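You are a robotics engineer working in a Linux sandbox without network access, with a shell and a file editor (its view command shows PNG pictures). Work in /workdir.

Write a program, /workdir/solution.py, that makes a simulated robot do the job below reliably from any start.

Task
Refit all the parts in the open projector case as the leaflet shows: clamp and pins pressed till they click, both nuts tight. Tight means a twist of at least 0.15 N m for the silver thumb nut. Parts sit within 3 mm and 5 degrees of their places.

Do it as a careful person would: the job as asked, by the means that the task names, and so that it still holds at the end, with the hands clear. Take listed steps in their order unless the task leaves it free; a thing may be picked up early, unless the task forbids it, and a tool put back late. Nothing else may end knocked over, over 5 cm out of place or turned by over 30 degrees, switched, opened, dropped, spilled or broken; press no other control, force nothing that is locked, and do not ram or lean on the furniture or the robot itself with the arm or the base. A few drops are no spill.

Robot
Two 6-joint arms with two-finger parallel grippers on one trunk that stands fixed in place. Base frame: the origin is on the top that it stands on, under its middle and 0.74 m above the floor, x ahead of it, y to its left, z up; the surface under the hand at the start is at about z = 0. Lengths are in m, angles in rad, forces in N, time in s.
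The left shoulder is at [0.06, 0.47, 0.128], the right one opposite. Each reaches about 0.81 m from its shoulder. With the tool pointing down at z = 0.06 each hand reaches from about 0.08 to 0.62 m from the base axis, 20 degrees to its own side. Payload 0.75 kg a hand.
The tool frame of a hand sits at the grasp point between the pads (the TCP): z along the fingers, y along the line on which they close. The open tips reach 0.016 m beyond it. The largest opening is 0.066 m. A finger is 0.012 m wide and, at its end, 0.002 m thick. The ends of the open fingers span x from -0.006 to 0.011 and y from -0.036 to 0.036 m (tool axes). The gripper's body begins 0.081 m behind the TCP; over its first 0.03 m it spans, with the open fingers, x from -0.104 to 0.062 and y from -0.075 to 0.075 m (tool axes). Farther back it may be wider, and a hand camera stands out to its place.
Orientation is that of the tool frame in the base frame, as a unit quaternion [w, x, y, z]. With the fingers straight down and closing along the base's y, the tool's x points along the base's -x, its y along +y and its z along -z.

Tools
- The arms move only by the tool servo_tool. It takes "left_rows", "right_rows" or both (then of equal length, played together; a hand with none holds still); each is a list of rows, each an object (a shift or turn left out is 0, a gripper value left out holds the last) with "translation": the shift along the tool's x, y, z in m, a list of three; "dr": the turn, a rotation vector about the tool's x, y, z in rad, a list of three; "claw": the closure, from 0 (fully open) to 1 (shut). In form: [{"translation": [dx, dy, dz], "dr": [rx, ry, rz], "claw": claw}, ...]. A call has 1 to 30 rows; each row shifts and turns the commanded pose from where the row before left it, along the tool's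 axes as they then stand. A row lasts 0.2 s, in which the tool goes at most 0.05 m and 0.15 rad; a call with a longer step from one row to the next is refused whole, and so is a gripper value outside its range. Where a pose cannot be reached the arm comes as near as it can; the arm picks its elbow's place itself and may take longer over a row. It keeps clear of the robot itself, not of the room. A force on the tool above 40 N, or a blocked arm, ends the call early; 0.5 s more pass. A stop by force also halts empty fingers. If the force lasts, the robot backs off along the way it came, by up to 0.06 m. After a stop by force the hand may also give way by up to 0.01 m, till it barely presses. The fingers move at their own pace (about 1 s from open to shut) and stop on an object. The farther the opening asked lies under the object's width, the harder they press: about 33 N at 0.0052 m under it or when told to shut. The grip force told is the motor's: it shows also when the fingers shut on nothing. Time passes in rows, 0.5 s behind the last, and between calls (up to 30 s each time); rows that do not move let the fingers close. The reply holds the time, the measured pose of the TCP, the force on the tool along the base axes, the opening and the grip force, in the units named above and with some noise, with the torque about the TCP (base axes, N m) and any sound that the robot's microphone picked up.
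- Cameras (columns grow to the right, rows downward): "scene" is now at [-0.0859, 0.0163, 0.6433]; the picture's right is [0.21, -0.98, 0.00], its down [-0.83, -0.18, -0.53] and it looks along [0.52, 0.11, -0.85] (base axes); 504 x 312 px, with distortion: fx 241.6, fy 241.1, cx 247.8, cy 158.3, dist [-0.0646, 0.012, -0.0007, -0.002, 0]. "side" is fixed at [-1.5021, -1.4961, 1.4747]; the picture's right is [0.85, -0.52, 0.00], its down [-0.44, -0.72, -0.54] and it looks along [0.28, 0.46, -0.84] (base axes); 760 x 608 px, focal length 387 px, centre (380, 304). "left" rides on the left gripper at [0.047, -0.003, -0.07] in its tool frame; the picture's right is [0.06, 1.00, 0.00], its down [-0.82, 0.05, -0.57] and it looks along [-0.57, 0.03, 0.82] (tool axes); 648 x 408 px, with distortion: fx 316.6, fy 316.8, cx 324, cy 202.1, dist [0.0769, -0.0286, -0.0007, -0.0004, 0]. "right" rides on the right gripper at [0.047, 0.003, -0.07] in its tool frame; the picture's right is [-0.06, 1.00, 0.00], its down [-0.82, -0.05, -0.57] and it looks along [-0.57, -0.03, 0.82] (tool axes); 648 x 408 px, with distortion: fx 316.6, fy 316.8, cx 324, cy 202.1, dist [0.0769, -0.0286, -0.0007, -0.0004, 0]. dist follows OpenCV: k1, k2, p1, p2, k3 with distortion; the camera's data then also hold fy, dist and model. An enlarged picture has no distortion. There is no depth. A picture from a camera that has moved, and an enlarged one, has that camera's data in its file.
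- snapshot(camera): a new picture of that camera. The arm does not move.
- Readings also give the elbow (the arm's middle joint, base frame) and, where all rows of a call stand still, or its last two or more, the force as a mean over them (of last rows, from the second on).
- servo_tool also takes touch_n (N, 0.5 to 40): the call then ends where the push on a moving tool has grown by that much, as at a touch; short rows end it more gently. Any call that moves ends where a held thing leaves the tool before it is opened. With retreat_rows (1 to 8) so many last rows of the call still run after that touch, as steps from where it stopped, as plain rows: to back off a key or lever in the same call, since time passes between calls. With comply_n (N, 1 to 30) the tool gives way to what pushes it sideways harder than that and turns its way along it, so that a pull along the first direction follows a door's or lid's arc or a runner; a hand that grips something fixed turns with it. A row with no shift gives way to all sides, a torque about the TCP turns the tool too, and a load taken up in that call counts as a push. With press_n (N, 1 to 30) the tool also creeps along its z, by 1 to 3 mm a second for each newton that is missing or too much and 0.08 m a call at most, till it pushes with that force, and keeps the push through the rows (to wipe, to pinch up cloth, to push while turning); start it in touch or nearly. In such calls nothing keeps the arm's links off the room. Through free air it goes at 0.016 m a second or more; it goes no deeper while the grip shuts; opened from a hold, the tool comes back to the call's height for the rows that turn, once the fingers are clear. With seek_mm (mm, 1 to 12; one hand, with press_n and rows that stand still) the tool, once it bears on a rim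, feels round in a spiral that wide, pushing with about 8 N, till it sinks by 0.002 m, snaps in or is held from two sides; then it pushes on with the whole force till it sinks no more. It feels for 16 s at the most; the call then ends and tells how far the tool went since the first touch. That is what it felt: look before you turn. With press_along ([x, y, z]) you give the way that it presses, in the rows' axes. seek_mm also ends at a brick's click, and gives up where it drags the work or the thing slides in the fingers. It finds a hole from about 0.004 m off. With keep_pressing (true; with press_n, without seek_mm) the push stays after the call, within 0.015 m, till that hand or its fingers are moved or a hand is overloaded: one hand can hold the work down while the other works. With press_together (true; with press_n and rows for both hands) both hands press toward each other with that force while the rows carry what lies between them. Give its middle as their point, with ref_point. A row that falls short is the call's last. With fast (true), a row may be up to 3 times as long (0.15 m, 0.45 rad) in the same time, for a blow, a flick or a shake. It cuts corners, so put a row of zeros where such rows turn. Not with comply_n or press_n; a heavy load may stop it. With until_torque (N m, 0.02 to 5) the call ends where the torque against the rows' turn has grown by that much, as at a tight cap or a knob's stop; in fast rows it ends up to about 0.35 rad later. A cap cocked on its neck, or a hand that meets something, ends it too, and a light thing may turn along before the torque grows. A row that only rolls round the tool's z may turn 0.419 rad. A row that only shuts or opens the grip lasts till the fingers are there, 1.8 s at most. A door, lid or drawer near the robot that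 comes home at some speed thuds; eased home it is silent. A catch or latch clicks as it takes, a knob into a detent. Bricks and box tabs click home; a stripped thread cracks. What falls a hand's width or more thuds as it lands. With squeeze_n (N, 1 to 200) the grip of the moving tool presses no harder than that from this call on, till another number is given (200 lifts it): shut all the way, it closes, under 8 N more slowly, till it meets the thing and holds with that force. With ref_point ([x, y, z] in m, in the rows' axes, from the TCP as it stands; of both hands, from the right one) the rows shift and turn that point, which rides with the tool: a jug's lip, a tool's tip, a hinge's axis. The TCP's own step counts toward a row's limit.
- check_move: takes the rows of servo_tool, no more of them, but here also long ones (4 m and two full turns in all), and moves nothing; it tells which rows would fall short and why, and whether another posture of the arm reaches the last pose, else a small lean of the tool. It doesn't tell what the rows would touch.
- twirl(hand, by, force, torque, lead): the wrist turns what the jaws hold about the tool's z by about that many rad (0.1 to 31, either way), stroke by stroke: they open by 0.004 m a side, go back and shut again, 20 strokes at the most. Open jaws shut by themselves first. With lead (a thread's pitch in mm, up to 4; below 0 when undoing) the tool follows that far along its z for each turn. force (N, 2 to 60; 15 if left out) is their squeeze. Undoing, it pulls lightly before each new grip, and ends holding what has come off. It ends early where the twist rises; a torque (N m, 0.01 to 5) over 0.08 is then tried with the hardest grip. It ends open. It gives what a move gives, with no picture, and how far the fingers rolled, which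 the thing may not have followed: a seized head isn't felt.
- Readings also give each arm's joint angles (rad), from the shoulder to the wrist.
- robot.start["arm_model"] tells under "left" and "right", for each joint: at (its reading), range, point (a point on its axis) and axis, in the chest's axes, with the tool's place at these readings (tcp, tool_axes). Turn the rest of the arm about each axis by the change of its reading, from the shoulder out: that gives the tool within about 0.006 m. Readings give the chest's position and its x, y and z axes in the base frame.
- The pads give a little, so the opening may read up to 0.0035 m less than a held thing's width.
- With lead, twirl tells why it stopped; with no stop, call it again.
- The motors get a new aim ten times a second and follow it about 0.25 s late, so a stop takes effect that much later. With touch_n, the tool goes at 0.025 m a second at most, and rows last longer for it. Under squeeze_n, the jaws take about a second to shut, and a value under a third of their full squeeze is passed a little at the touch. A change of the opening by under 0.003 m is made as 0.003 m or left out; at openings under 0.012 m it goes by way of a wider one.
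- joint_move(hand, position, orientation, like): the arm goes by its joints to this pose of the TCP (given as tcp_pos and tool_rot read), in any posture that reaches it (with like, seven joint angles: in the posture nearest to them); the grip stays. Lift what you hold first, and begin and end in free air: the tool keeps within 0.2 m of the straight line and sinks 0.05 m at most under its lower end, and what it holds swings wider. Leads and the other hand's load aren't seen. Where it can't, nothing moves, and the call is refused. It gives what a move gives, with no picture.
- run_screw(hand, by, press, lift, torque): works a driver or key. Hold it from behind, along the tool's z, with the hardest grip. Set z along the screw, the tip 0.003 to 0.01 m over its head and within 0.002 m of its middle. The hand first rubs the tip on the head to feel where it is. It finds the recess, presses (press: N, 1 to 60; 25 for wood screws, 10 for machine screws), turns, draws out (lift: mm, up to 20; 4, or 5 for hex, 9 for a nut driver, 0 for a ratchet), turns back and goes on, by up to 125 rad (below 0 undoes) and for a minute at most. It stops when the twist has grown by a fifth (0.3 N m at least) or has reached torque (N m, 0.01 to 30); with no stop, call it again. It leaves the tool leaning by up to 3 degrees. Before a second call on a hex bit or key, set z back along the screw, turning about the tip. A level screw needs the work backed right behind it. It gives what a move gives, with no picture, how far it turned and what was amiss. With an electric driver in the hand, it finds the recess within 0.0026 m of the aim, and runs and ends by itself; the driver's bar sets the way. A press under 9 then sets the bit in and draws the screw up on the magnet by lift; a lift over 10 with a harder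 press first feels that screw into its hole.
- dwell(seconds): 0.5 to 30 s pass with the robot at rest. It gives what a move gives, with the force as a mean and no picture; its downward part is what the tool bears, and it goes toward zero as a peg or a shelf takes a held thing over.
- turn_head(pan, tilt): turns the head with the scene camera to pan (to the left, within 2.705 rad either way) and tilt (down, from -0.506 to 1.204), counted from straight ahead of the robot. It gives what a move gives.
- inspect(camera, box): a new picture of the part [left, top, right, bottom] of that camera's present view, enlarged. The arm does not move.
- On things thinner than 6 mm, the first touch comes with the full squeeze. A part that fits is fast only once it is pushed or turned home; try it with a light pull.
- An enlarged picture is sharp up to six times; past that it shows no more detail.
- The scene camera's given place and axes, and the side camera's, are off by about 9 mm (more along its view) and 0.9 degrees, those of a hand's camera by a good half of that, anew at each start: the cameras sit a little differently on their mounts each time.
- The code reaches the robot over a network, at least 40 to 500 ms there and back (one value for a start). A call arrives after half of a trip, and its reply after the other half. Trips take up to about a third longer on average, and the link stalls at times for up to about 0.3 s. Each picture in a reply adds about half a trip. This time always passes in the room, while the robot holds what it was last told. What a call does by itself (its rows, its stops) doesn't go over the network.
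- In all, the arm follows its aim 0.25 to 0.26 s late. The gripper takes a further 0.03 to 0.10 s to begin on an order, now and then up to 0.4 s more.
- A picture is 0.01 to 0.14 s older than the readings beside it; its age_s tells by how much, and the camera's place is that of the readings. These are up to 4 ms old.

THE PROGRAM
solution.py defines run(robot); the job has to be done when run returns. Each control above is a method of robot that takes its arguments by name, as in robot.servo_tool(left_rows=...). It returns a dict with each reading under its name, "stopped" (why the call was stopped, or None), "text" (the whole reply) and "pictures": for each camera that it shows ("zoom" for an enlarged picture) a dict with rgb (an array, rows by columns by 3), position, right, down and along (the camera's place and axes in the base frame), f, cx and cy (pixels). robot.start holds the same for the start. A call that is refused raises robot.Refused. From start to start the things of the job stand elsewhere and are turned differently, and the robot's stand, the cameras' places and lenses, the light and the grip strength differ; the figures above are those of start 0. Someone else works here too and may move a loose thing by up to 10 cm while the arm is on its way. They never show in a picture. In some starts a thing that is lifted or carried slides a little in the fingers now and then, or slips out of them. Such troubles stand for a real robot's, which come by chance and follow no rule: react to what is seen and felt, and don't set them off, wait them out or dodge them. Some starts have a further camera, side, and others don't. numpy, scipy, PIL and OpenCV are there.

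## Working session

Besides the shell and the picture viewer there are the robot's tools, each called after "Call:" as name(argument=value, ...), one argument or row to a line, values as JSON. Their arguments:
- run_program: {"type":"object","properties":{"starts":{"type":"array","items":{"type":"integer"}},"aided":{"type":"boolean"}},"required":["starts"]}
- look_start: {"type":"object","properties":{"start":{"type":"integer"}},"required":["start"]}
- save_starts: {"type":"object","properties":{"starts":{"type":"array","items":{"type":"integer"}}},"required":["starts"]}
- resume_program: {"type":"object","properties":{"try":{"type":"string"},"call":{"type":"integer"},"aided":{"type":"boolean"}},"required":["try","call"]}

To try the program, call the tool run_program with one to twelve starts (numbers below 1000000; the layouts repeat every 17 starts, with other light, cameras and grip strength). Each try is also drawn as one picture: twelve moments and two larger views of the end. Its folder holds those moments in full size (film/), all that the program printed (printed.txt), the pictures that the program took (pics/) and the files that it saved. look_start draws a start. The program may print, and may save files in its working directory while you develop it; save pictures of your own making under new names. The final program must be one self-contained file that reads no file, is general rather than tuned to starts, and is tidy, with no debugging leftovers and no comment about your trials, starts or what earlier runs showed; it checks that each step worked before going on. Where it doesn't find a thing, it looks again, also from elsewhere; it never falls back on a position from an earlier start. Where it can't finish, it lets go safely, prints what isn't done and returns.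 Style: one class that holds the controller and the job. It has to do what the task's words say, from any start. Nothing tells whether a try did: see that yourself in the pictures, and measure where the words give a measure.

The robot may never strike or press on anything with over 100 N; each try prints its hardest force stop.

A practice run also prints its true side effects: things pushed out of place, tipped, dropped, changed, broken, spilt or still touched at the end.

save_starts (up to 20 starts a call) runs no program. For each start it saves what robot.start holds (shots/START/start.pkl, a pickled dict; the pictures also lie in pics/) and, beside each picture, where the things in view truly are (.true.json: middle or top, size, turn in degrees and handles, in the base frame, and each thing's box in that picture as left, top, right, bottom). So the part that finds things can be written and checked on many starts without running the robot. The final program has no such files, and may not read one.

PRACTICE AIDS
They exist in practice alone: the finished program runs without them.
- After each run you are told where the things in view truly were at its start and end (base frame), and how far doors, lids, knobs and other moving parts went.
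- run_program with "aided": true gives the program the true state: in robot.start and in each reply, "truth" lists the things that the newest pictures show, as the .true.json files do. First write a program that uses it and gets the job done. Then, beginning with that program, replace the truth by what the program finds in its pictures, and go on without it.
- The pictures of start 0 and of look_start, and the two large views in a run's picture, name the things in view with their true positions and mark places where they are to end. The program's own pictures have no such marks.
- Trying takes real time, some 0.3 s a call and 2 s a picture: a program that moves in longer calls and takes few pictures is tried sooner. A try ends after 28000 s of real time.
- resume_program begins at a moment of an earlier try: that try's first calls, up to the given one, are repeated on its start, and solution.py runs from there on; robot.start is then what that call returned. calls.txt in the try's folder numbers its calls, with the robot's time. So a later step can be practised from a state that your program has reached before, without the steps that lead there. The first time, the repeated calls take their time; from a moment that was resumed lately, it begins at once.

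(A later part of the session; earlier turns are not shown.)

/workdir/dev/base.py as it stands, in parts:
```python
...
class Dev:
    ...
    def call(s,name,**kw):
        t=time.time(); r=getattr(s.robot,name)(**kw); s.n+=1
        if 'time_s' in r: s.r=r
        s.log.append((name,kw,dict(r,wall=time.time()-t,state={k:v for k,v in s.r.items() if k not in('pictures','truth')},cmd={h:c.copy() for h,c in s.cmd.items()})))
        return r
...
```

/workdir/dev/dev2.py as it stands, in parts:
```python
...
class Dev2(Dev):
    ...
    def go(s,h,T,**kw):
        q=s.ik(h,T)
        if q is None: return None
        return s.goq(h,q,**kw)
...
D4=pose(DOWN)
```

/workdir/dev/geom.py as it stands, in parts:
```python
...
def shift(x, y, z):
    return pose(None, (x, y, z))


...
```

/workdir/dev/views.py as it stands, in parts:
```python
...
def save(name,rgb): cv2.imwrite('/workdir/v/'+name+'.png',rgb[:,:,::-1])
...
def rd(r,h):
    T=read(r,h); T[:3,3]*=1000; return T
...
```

View /workdir/v/a.png

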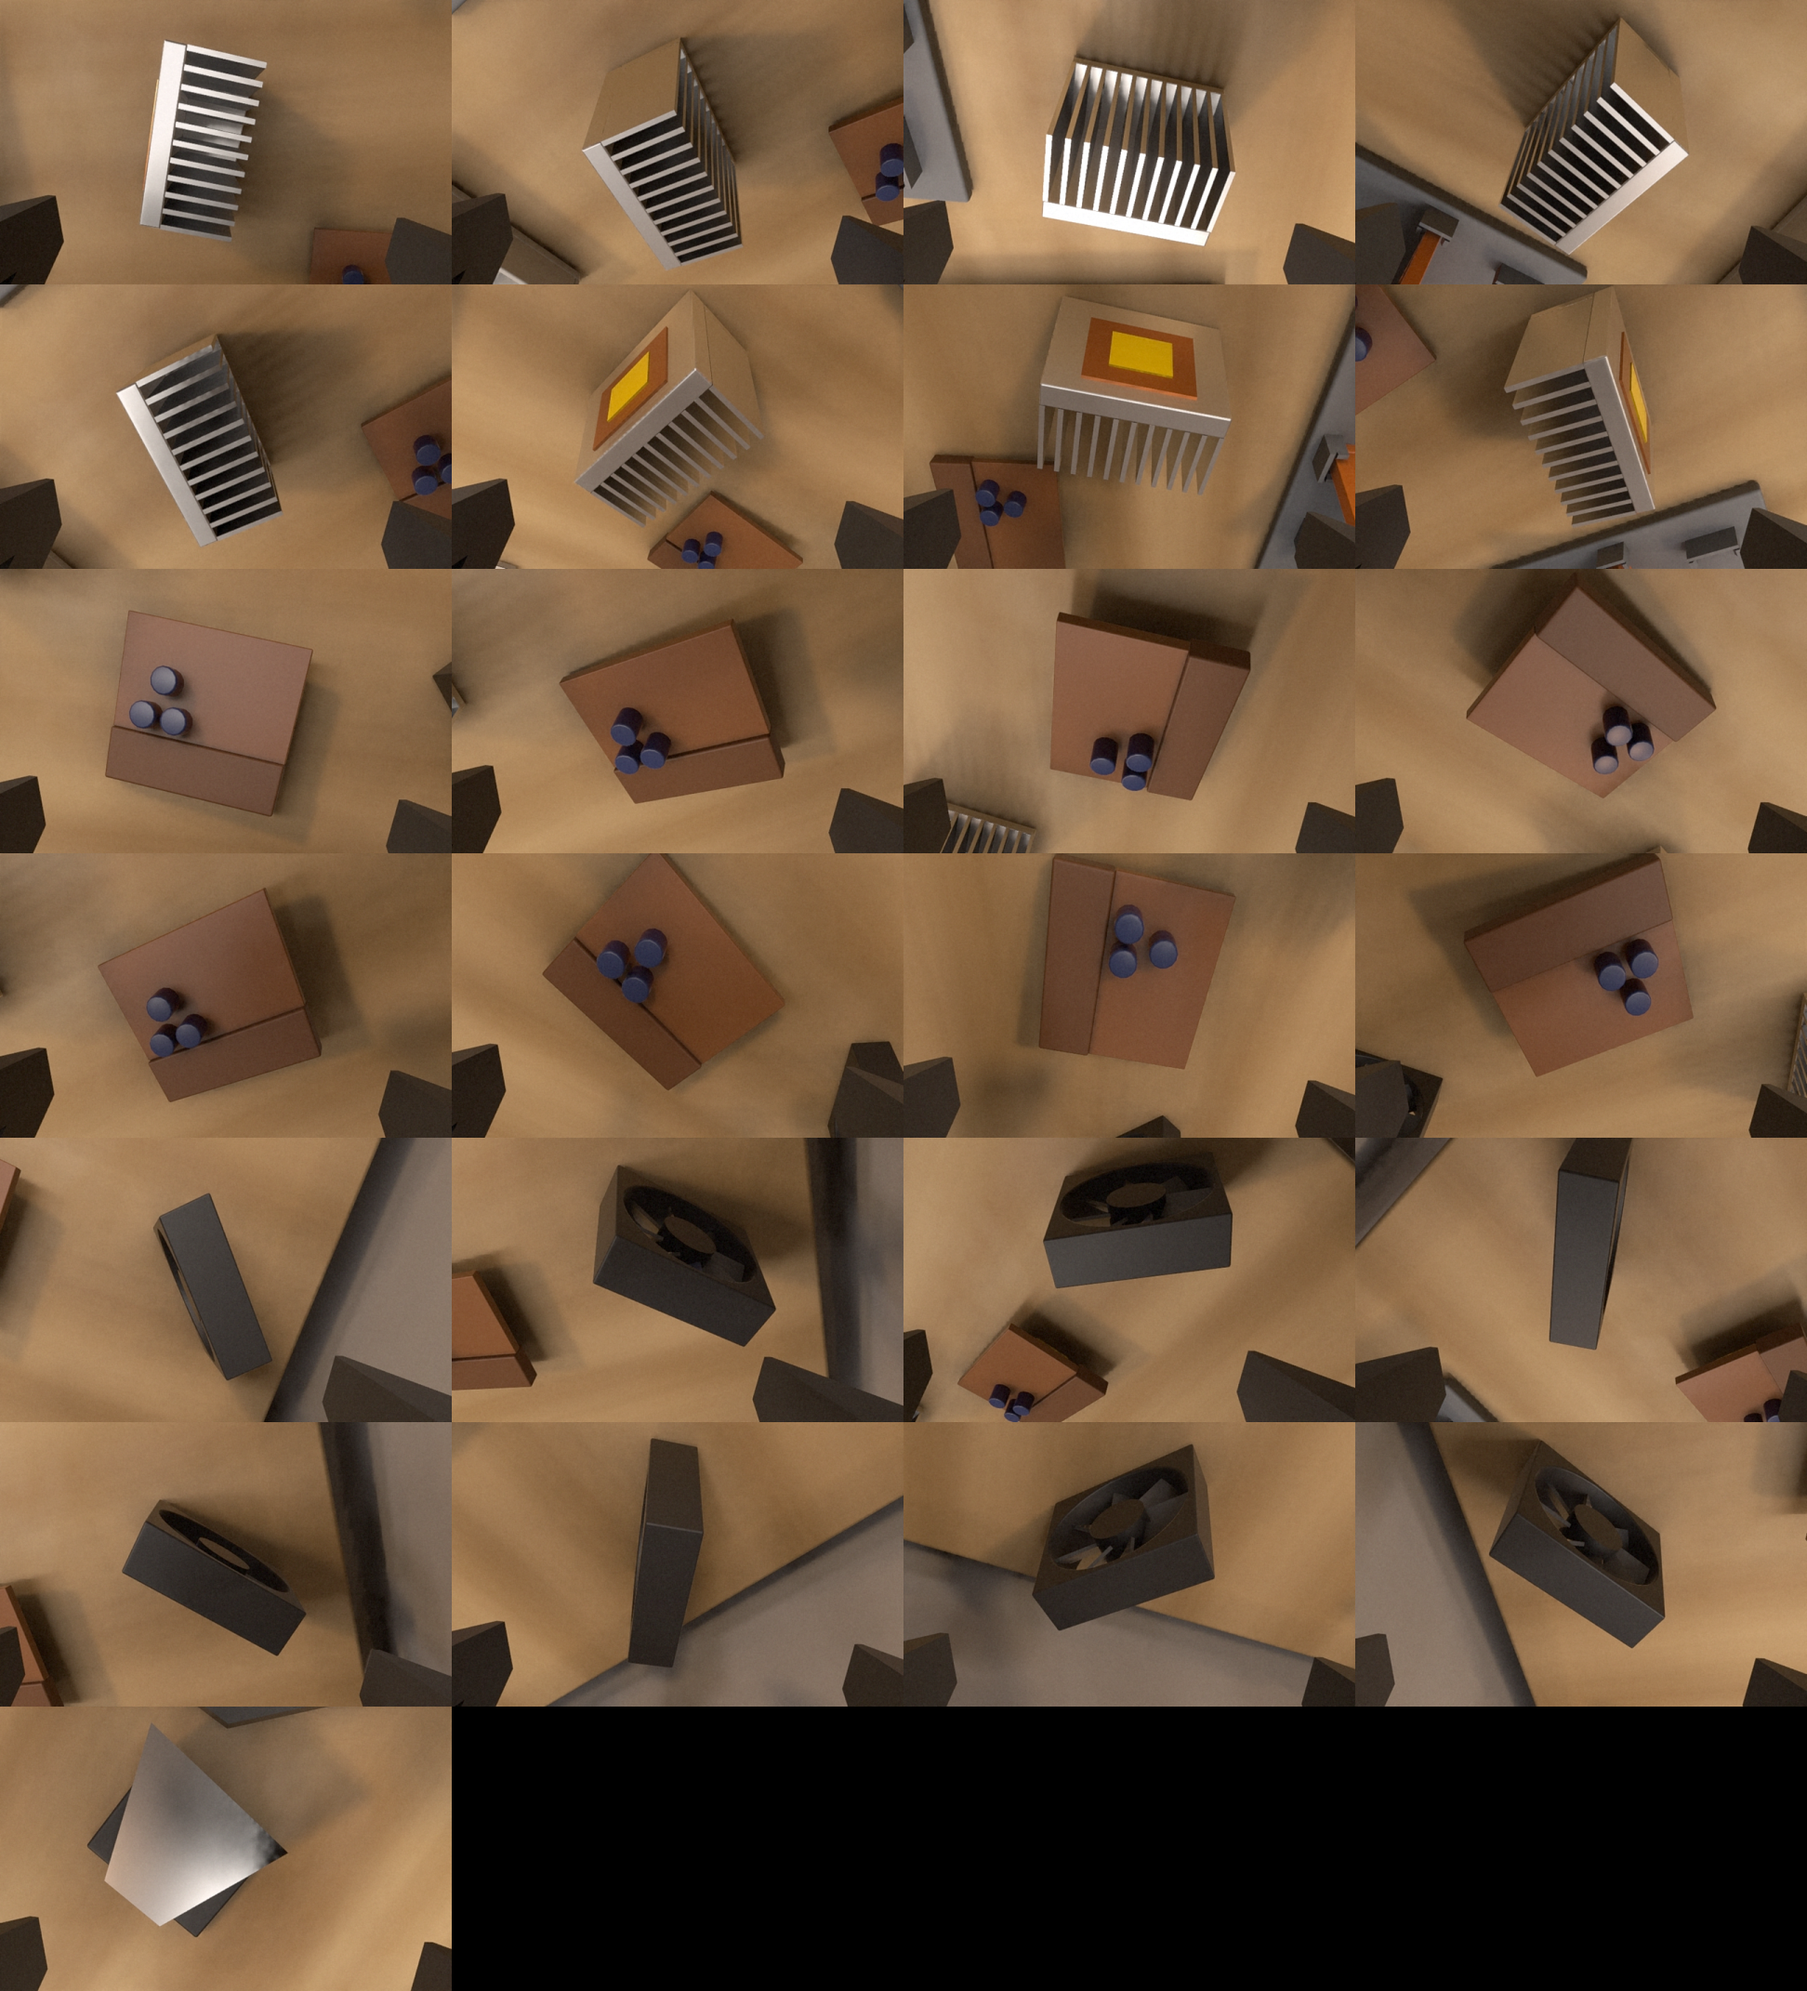

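View /workdir/v/b.png

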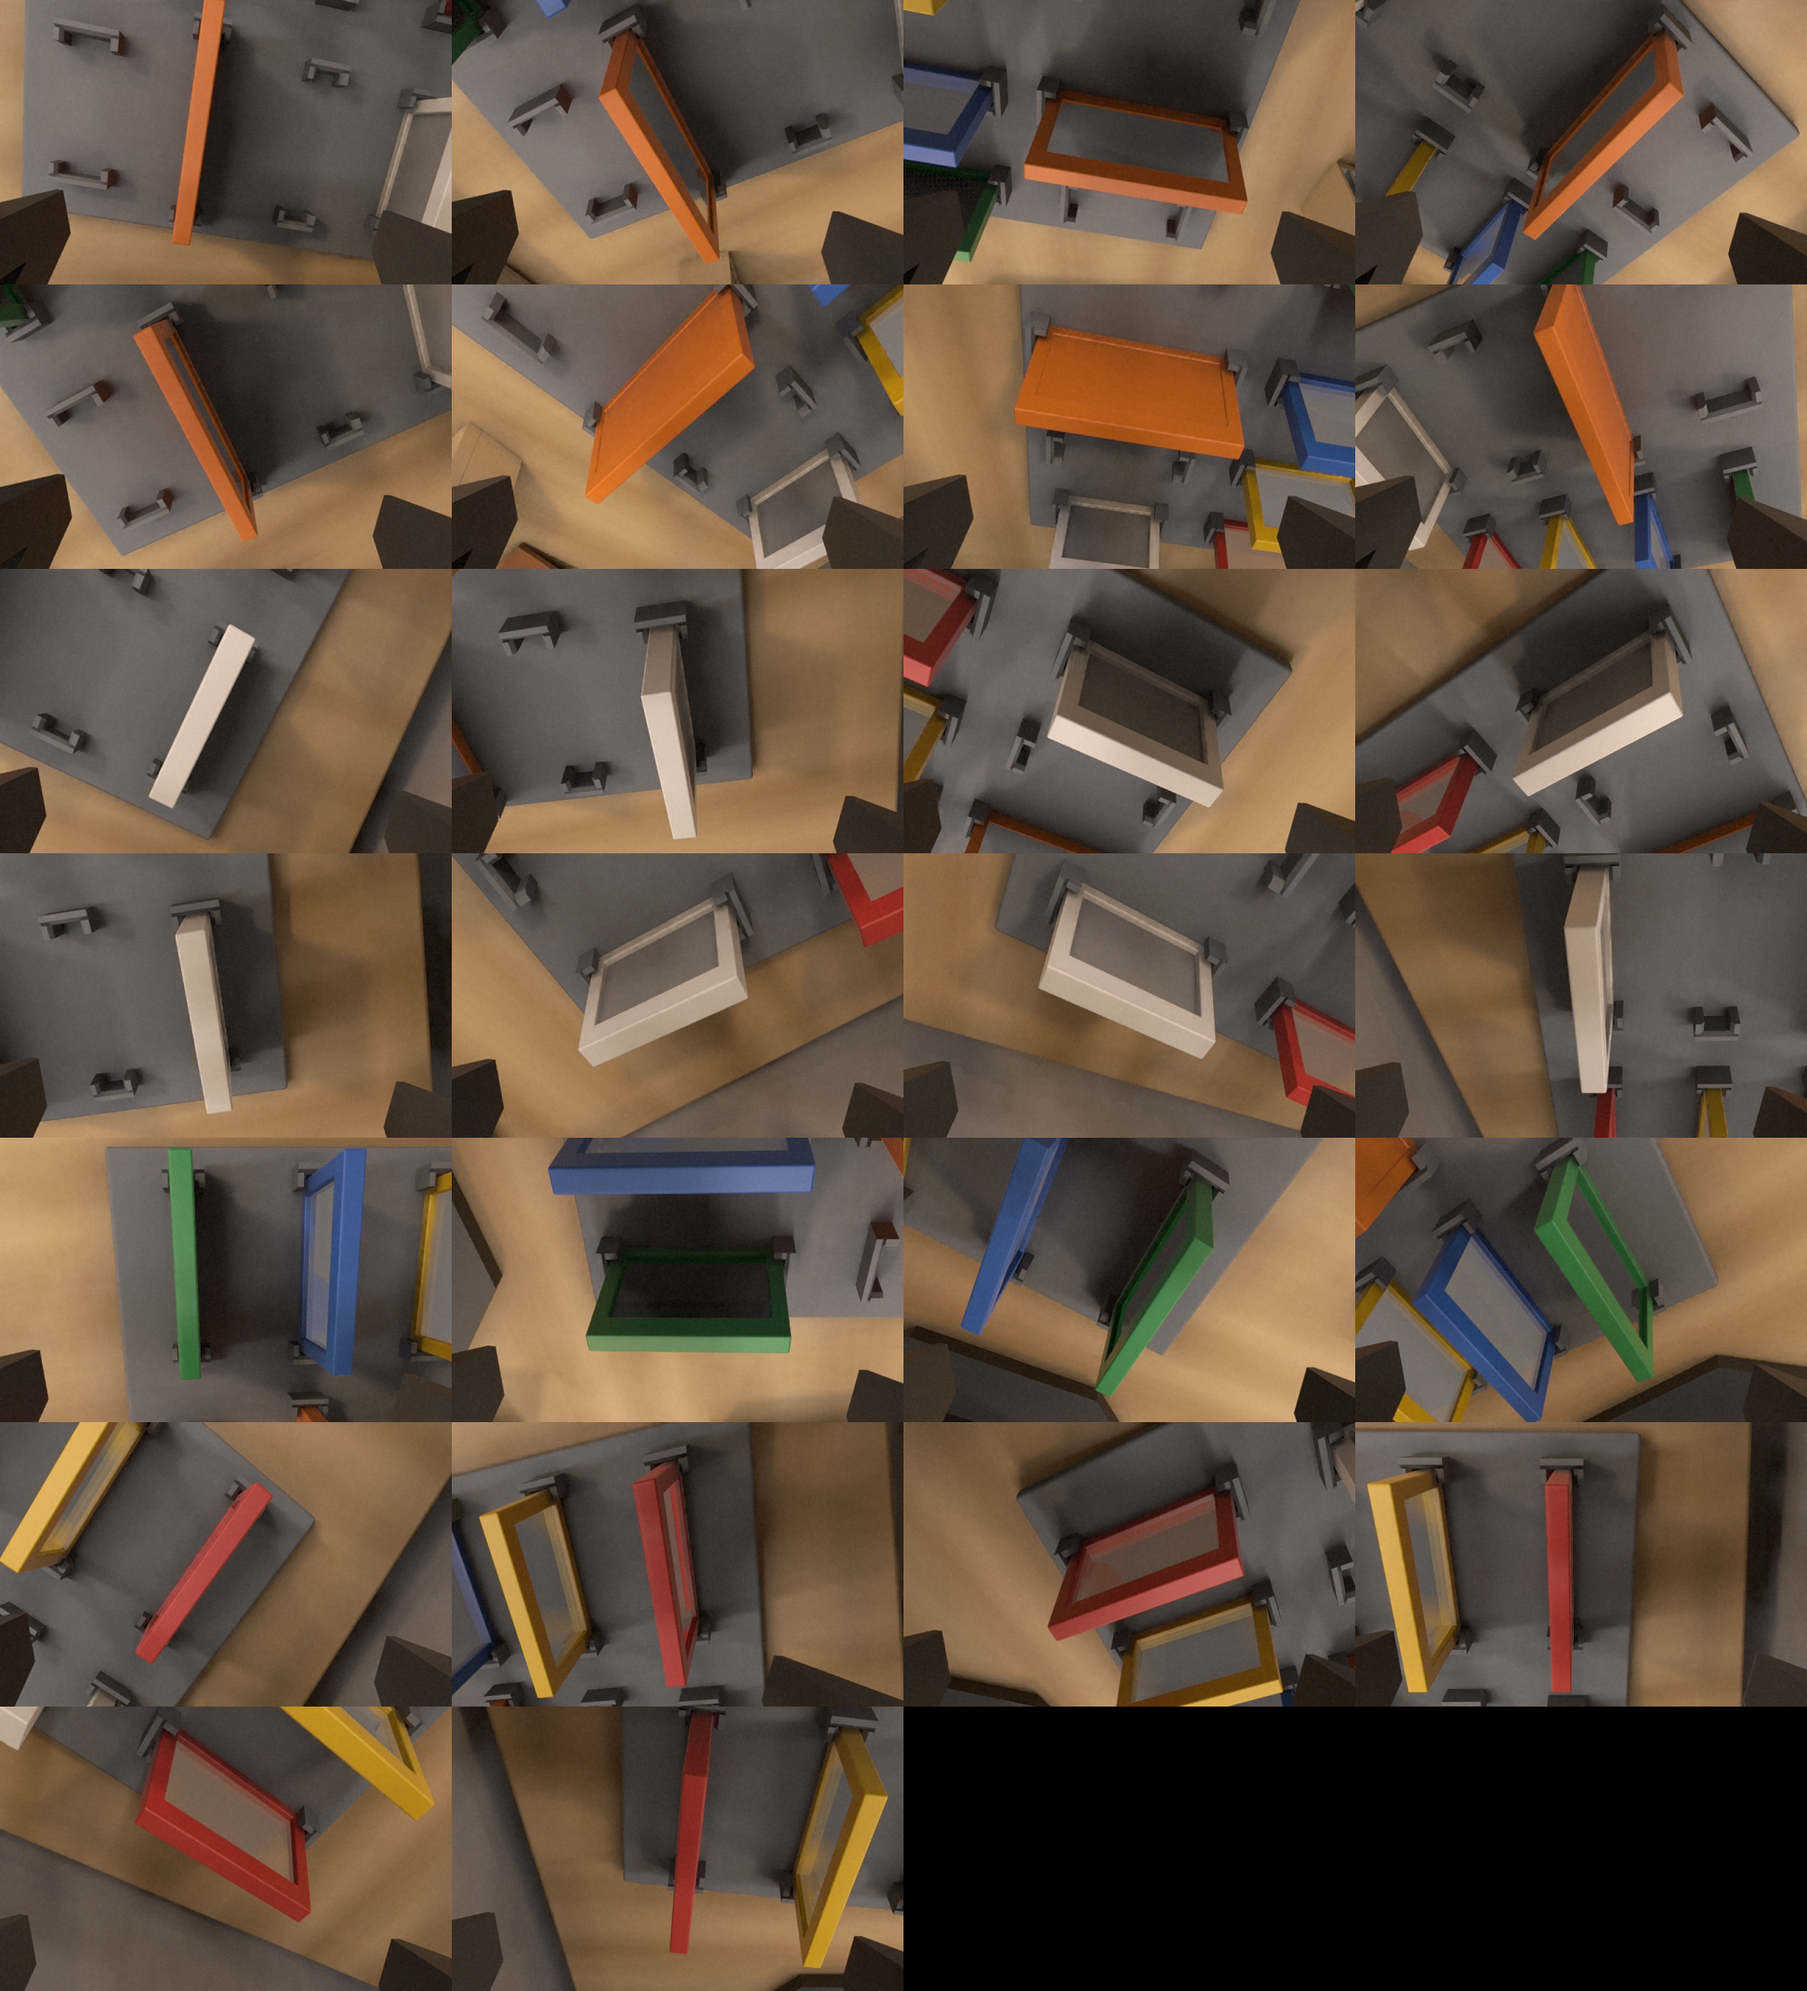

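View /workdir/v/c.png

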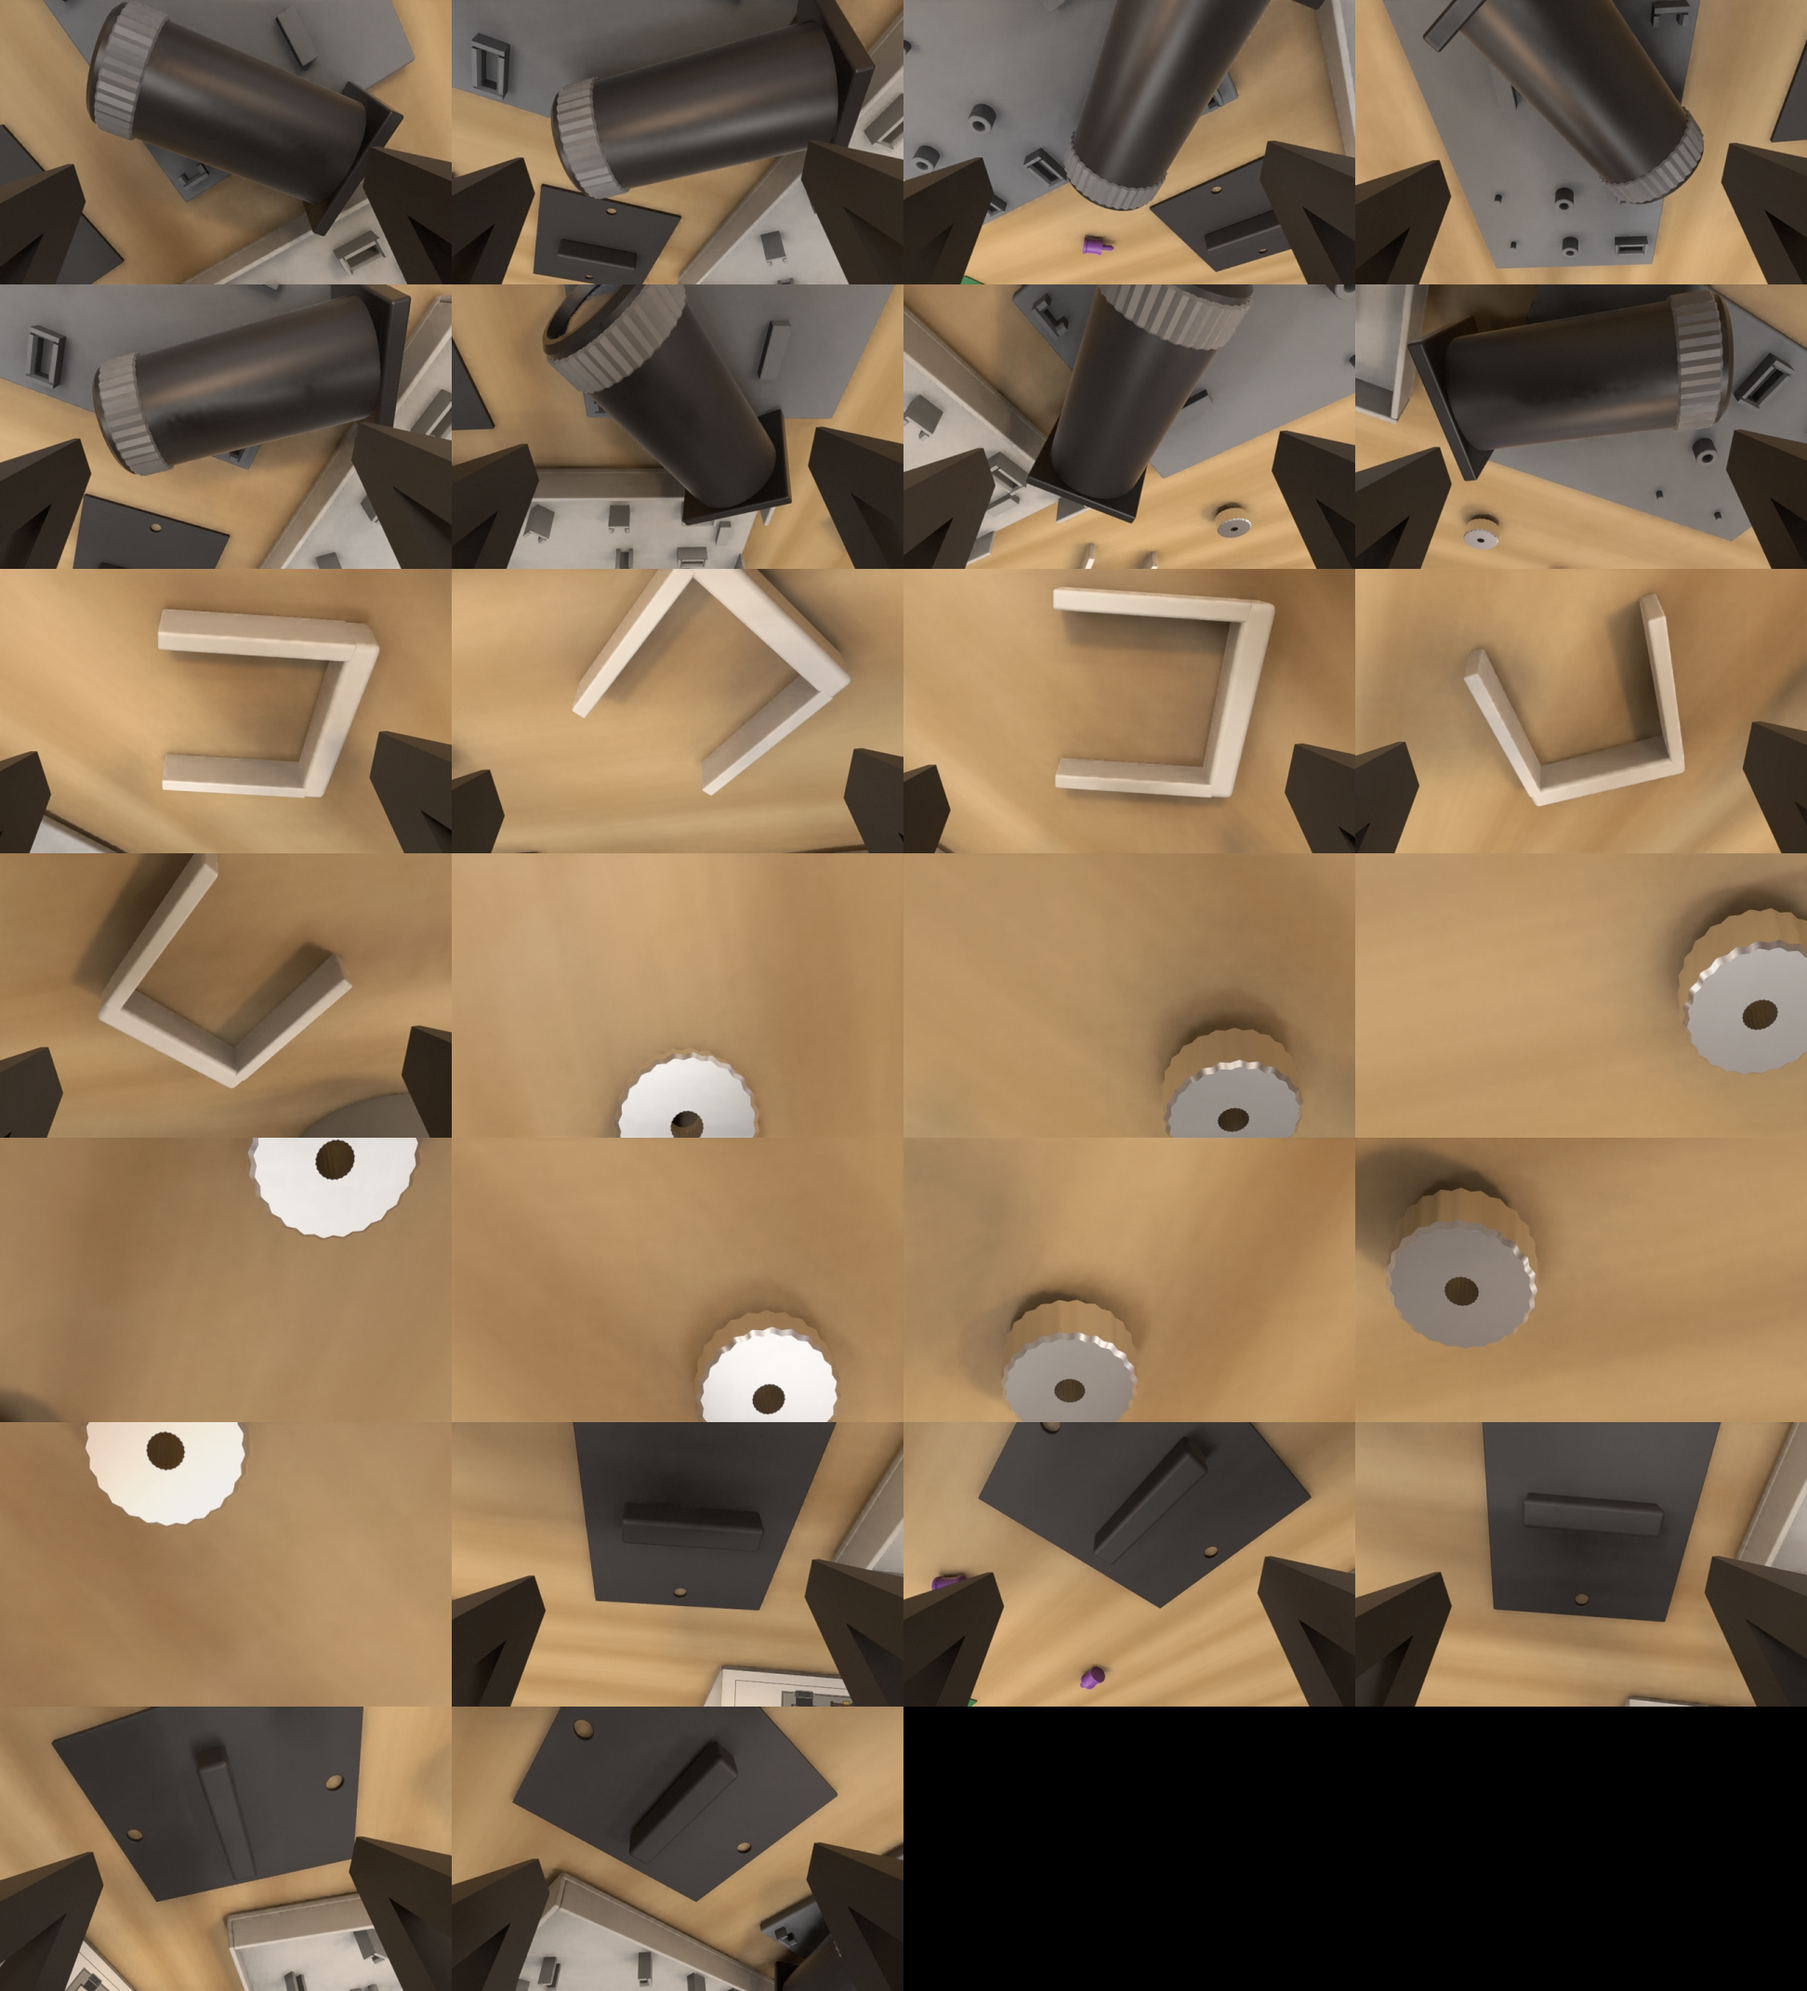

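View /workdir/v/d.png

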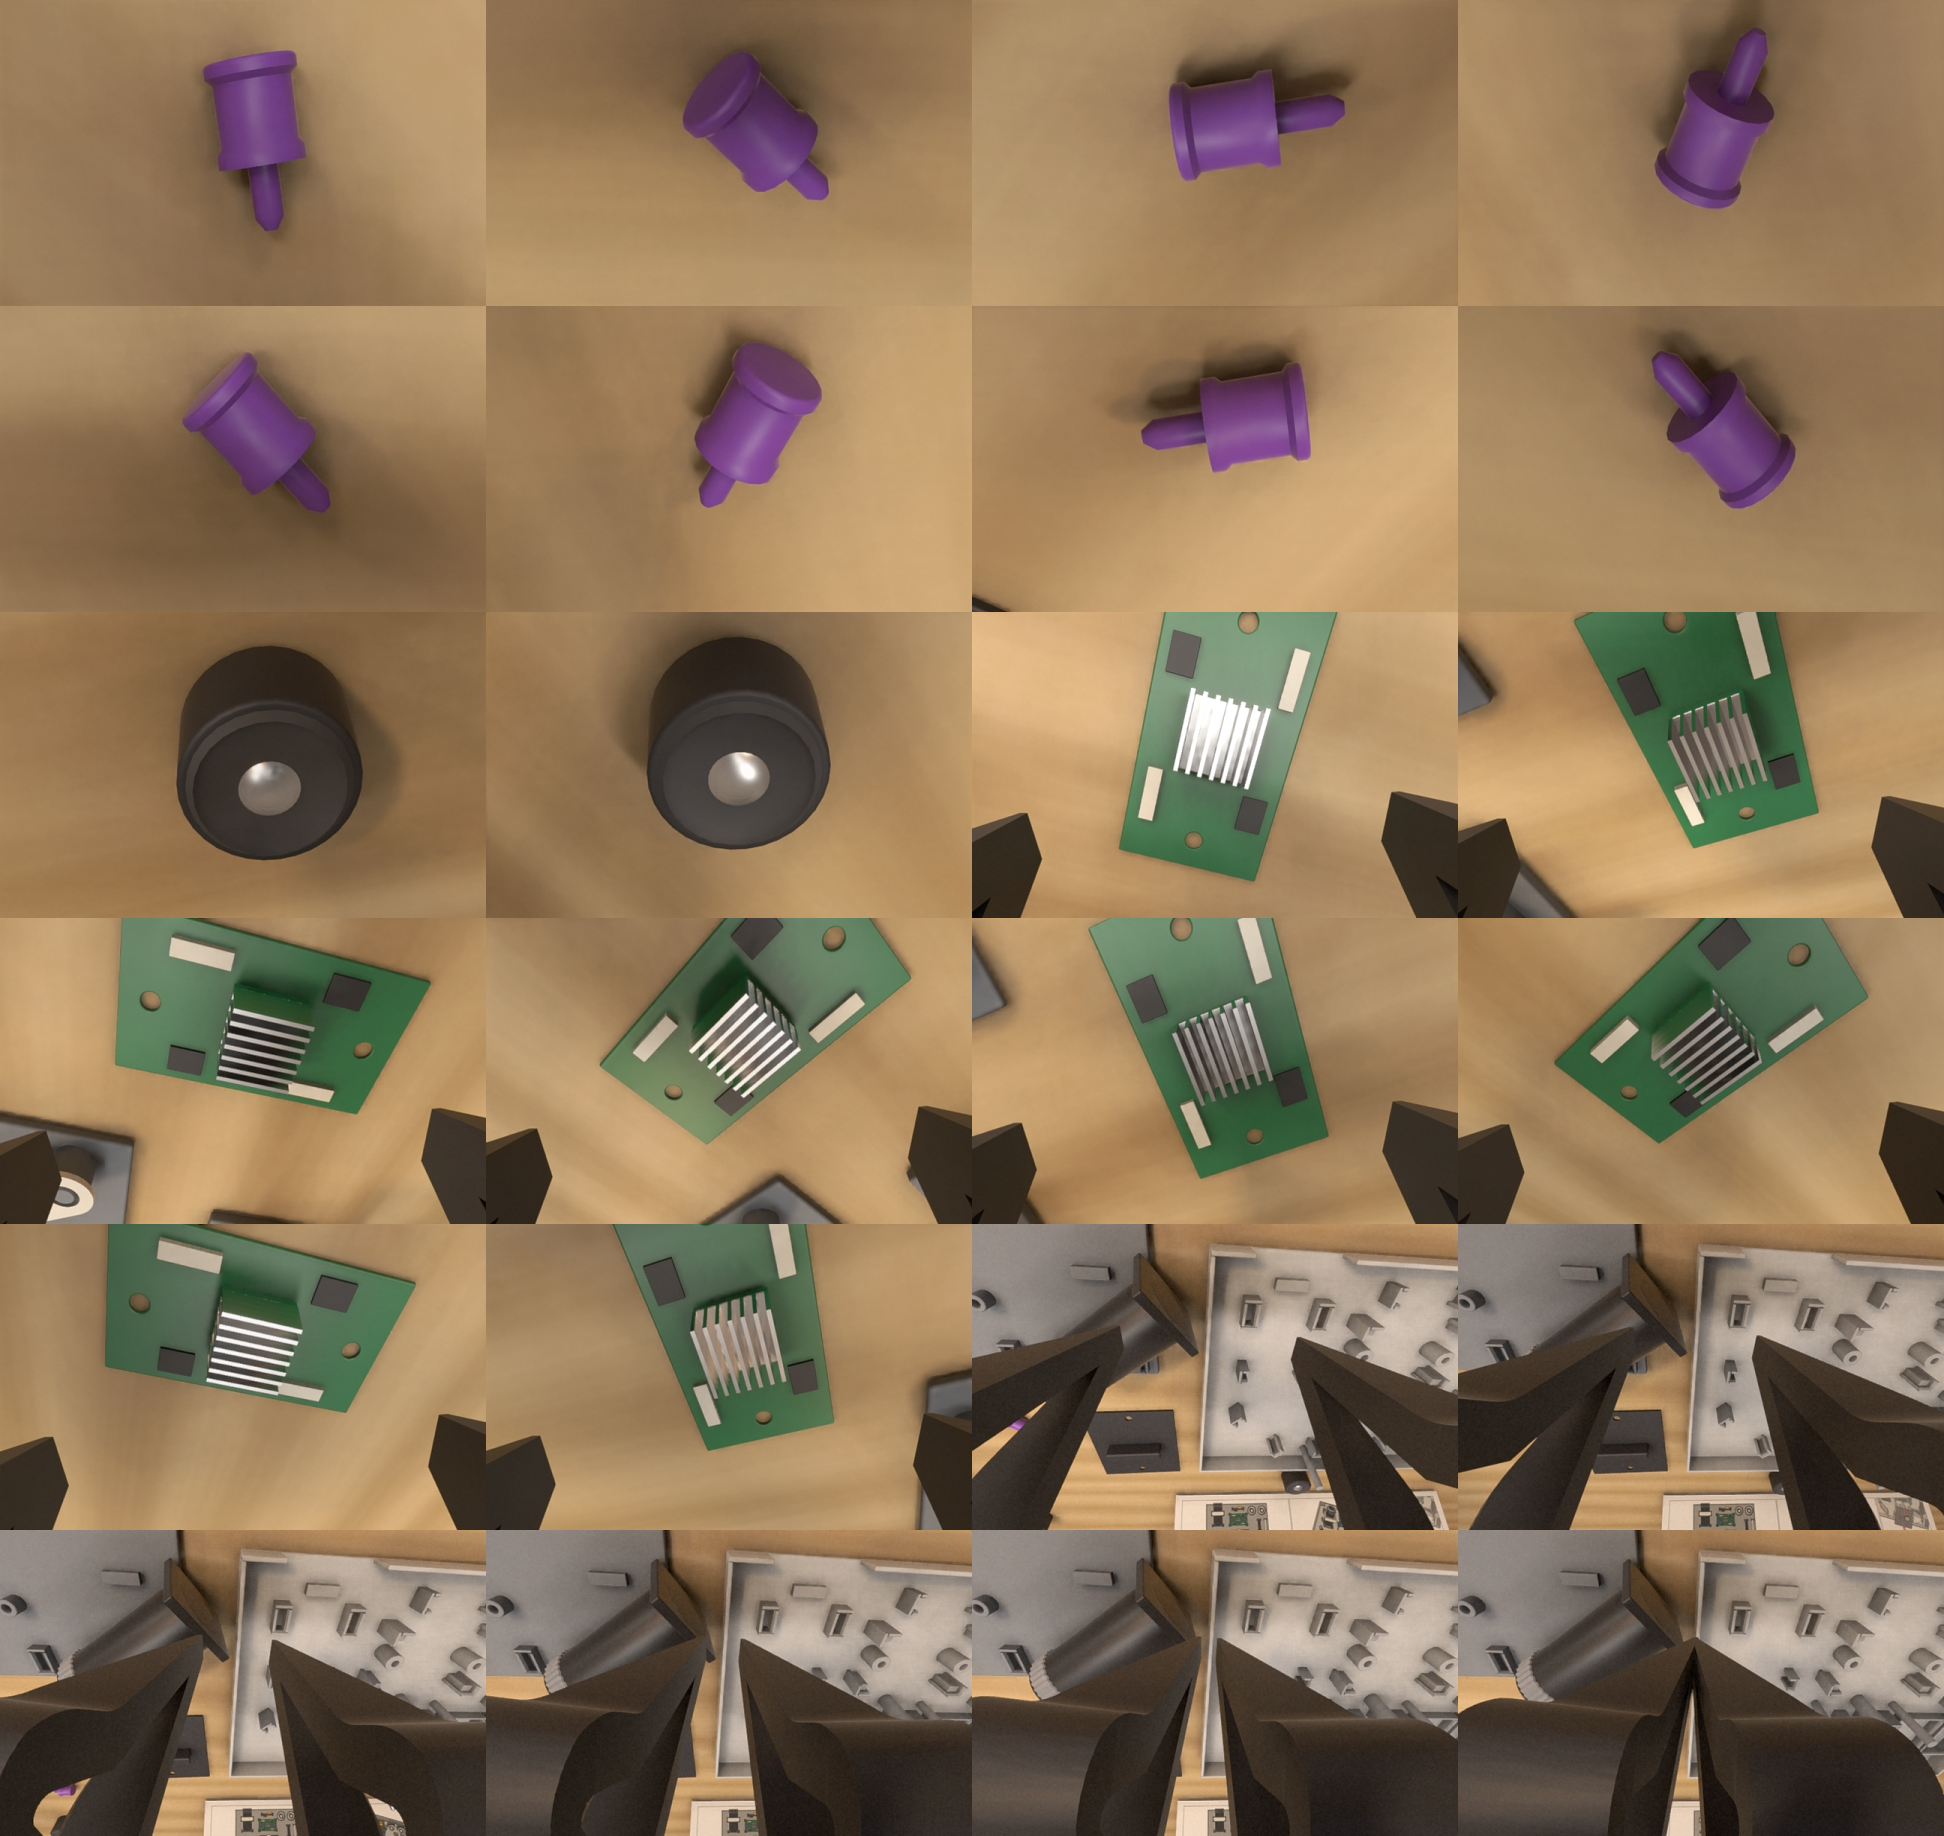

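```bash
cd /workdir; cat > solution.py <<'E'
import sys; sys.path.insert(0,'/workdir/dev')
from dev2 import *
def run(robot):
    d=Dev2(robot)
    try: job(d)
    finally: d.save()
def job(d):
    for h,y in (('right',-470),('left',470)):
        T=rd(d.r,h); T[2,3]=300; d.go(h,T)
        d.go(h,shift(330,y,300)@D4)
    d.call('inspect',camera='scene',box=[0,0,504,312]); d.log[-1][2]['name']='whole'
    for j in range(4):
        for i in range(4):
            d.call('inspect',camera='scene',box=[i*126,j*78,i*126+126,j*78+78]); d.log[-1][2]['name']='tile'
    for h in ('left','right'):
        d.call('inspect',camera=h,box=[0,0,648,408]); d.log[-1][2]['name']=h
    print({k:v.shape for k,v in ((k,p['rgb']) for k,p in d.robot.start['pictures'].items())})
E
```

```text
(no output)
```

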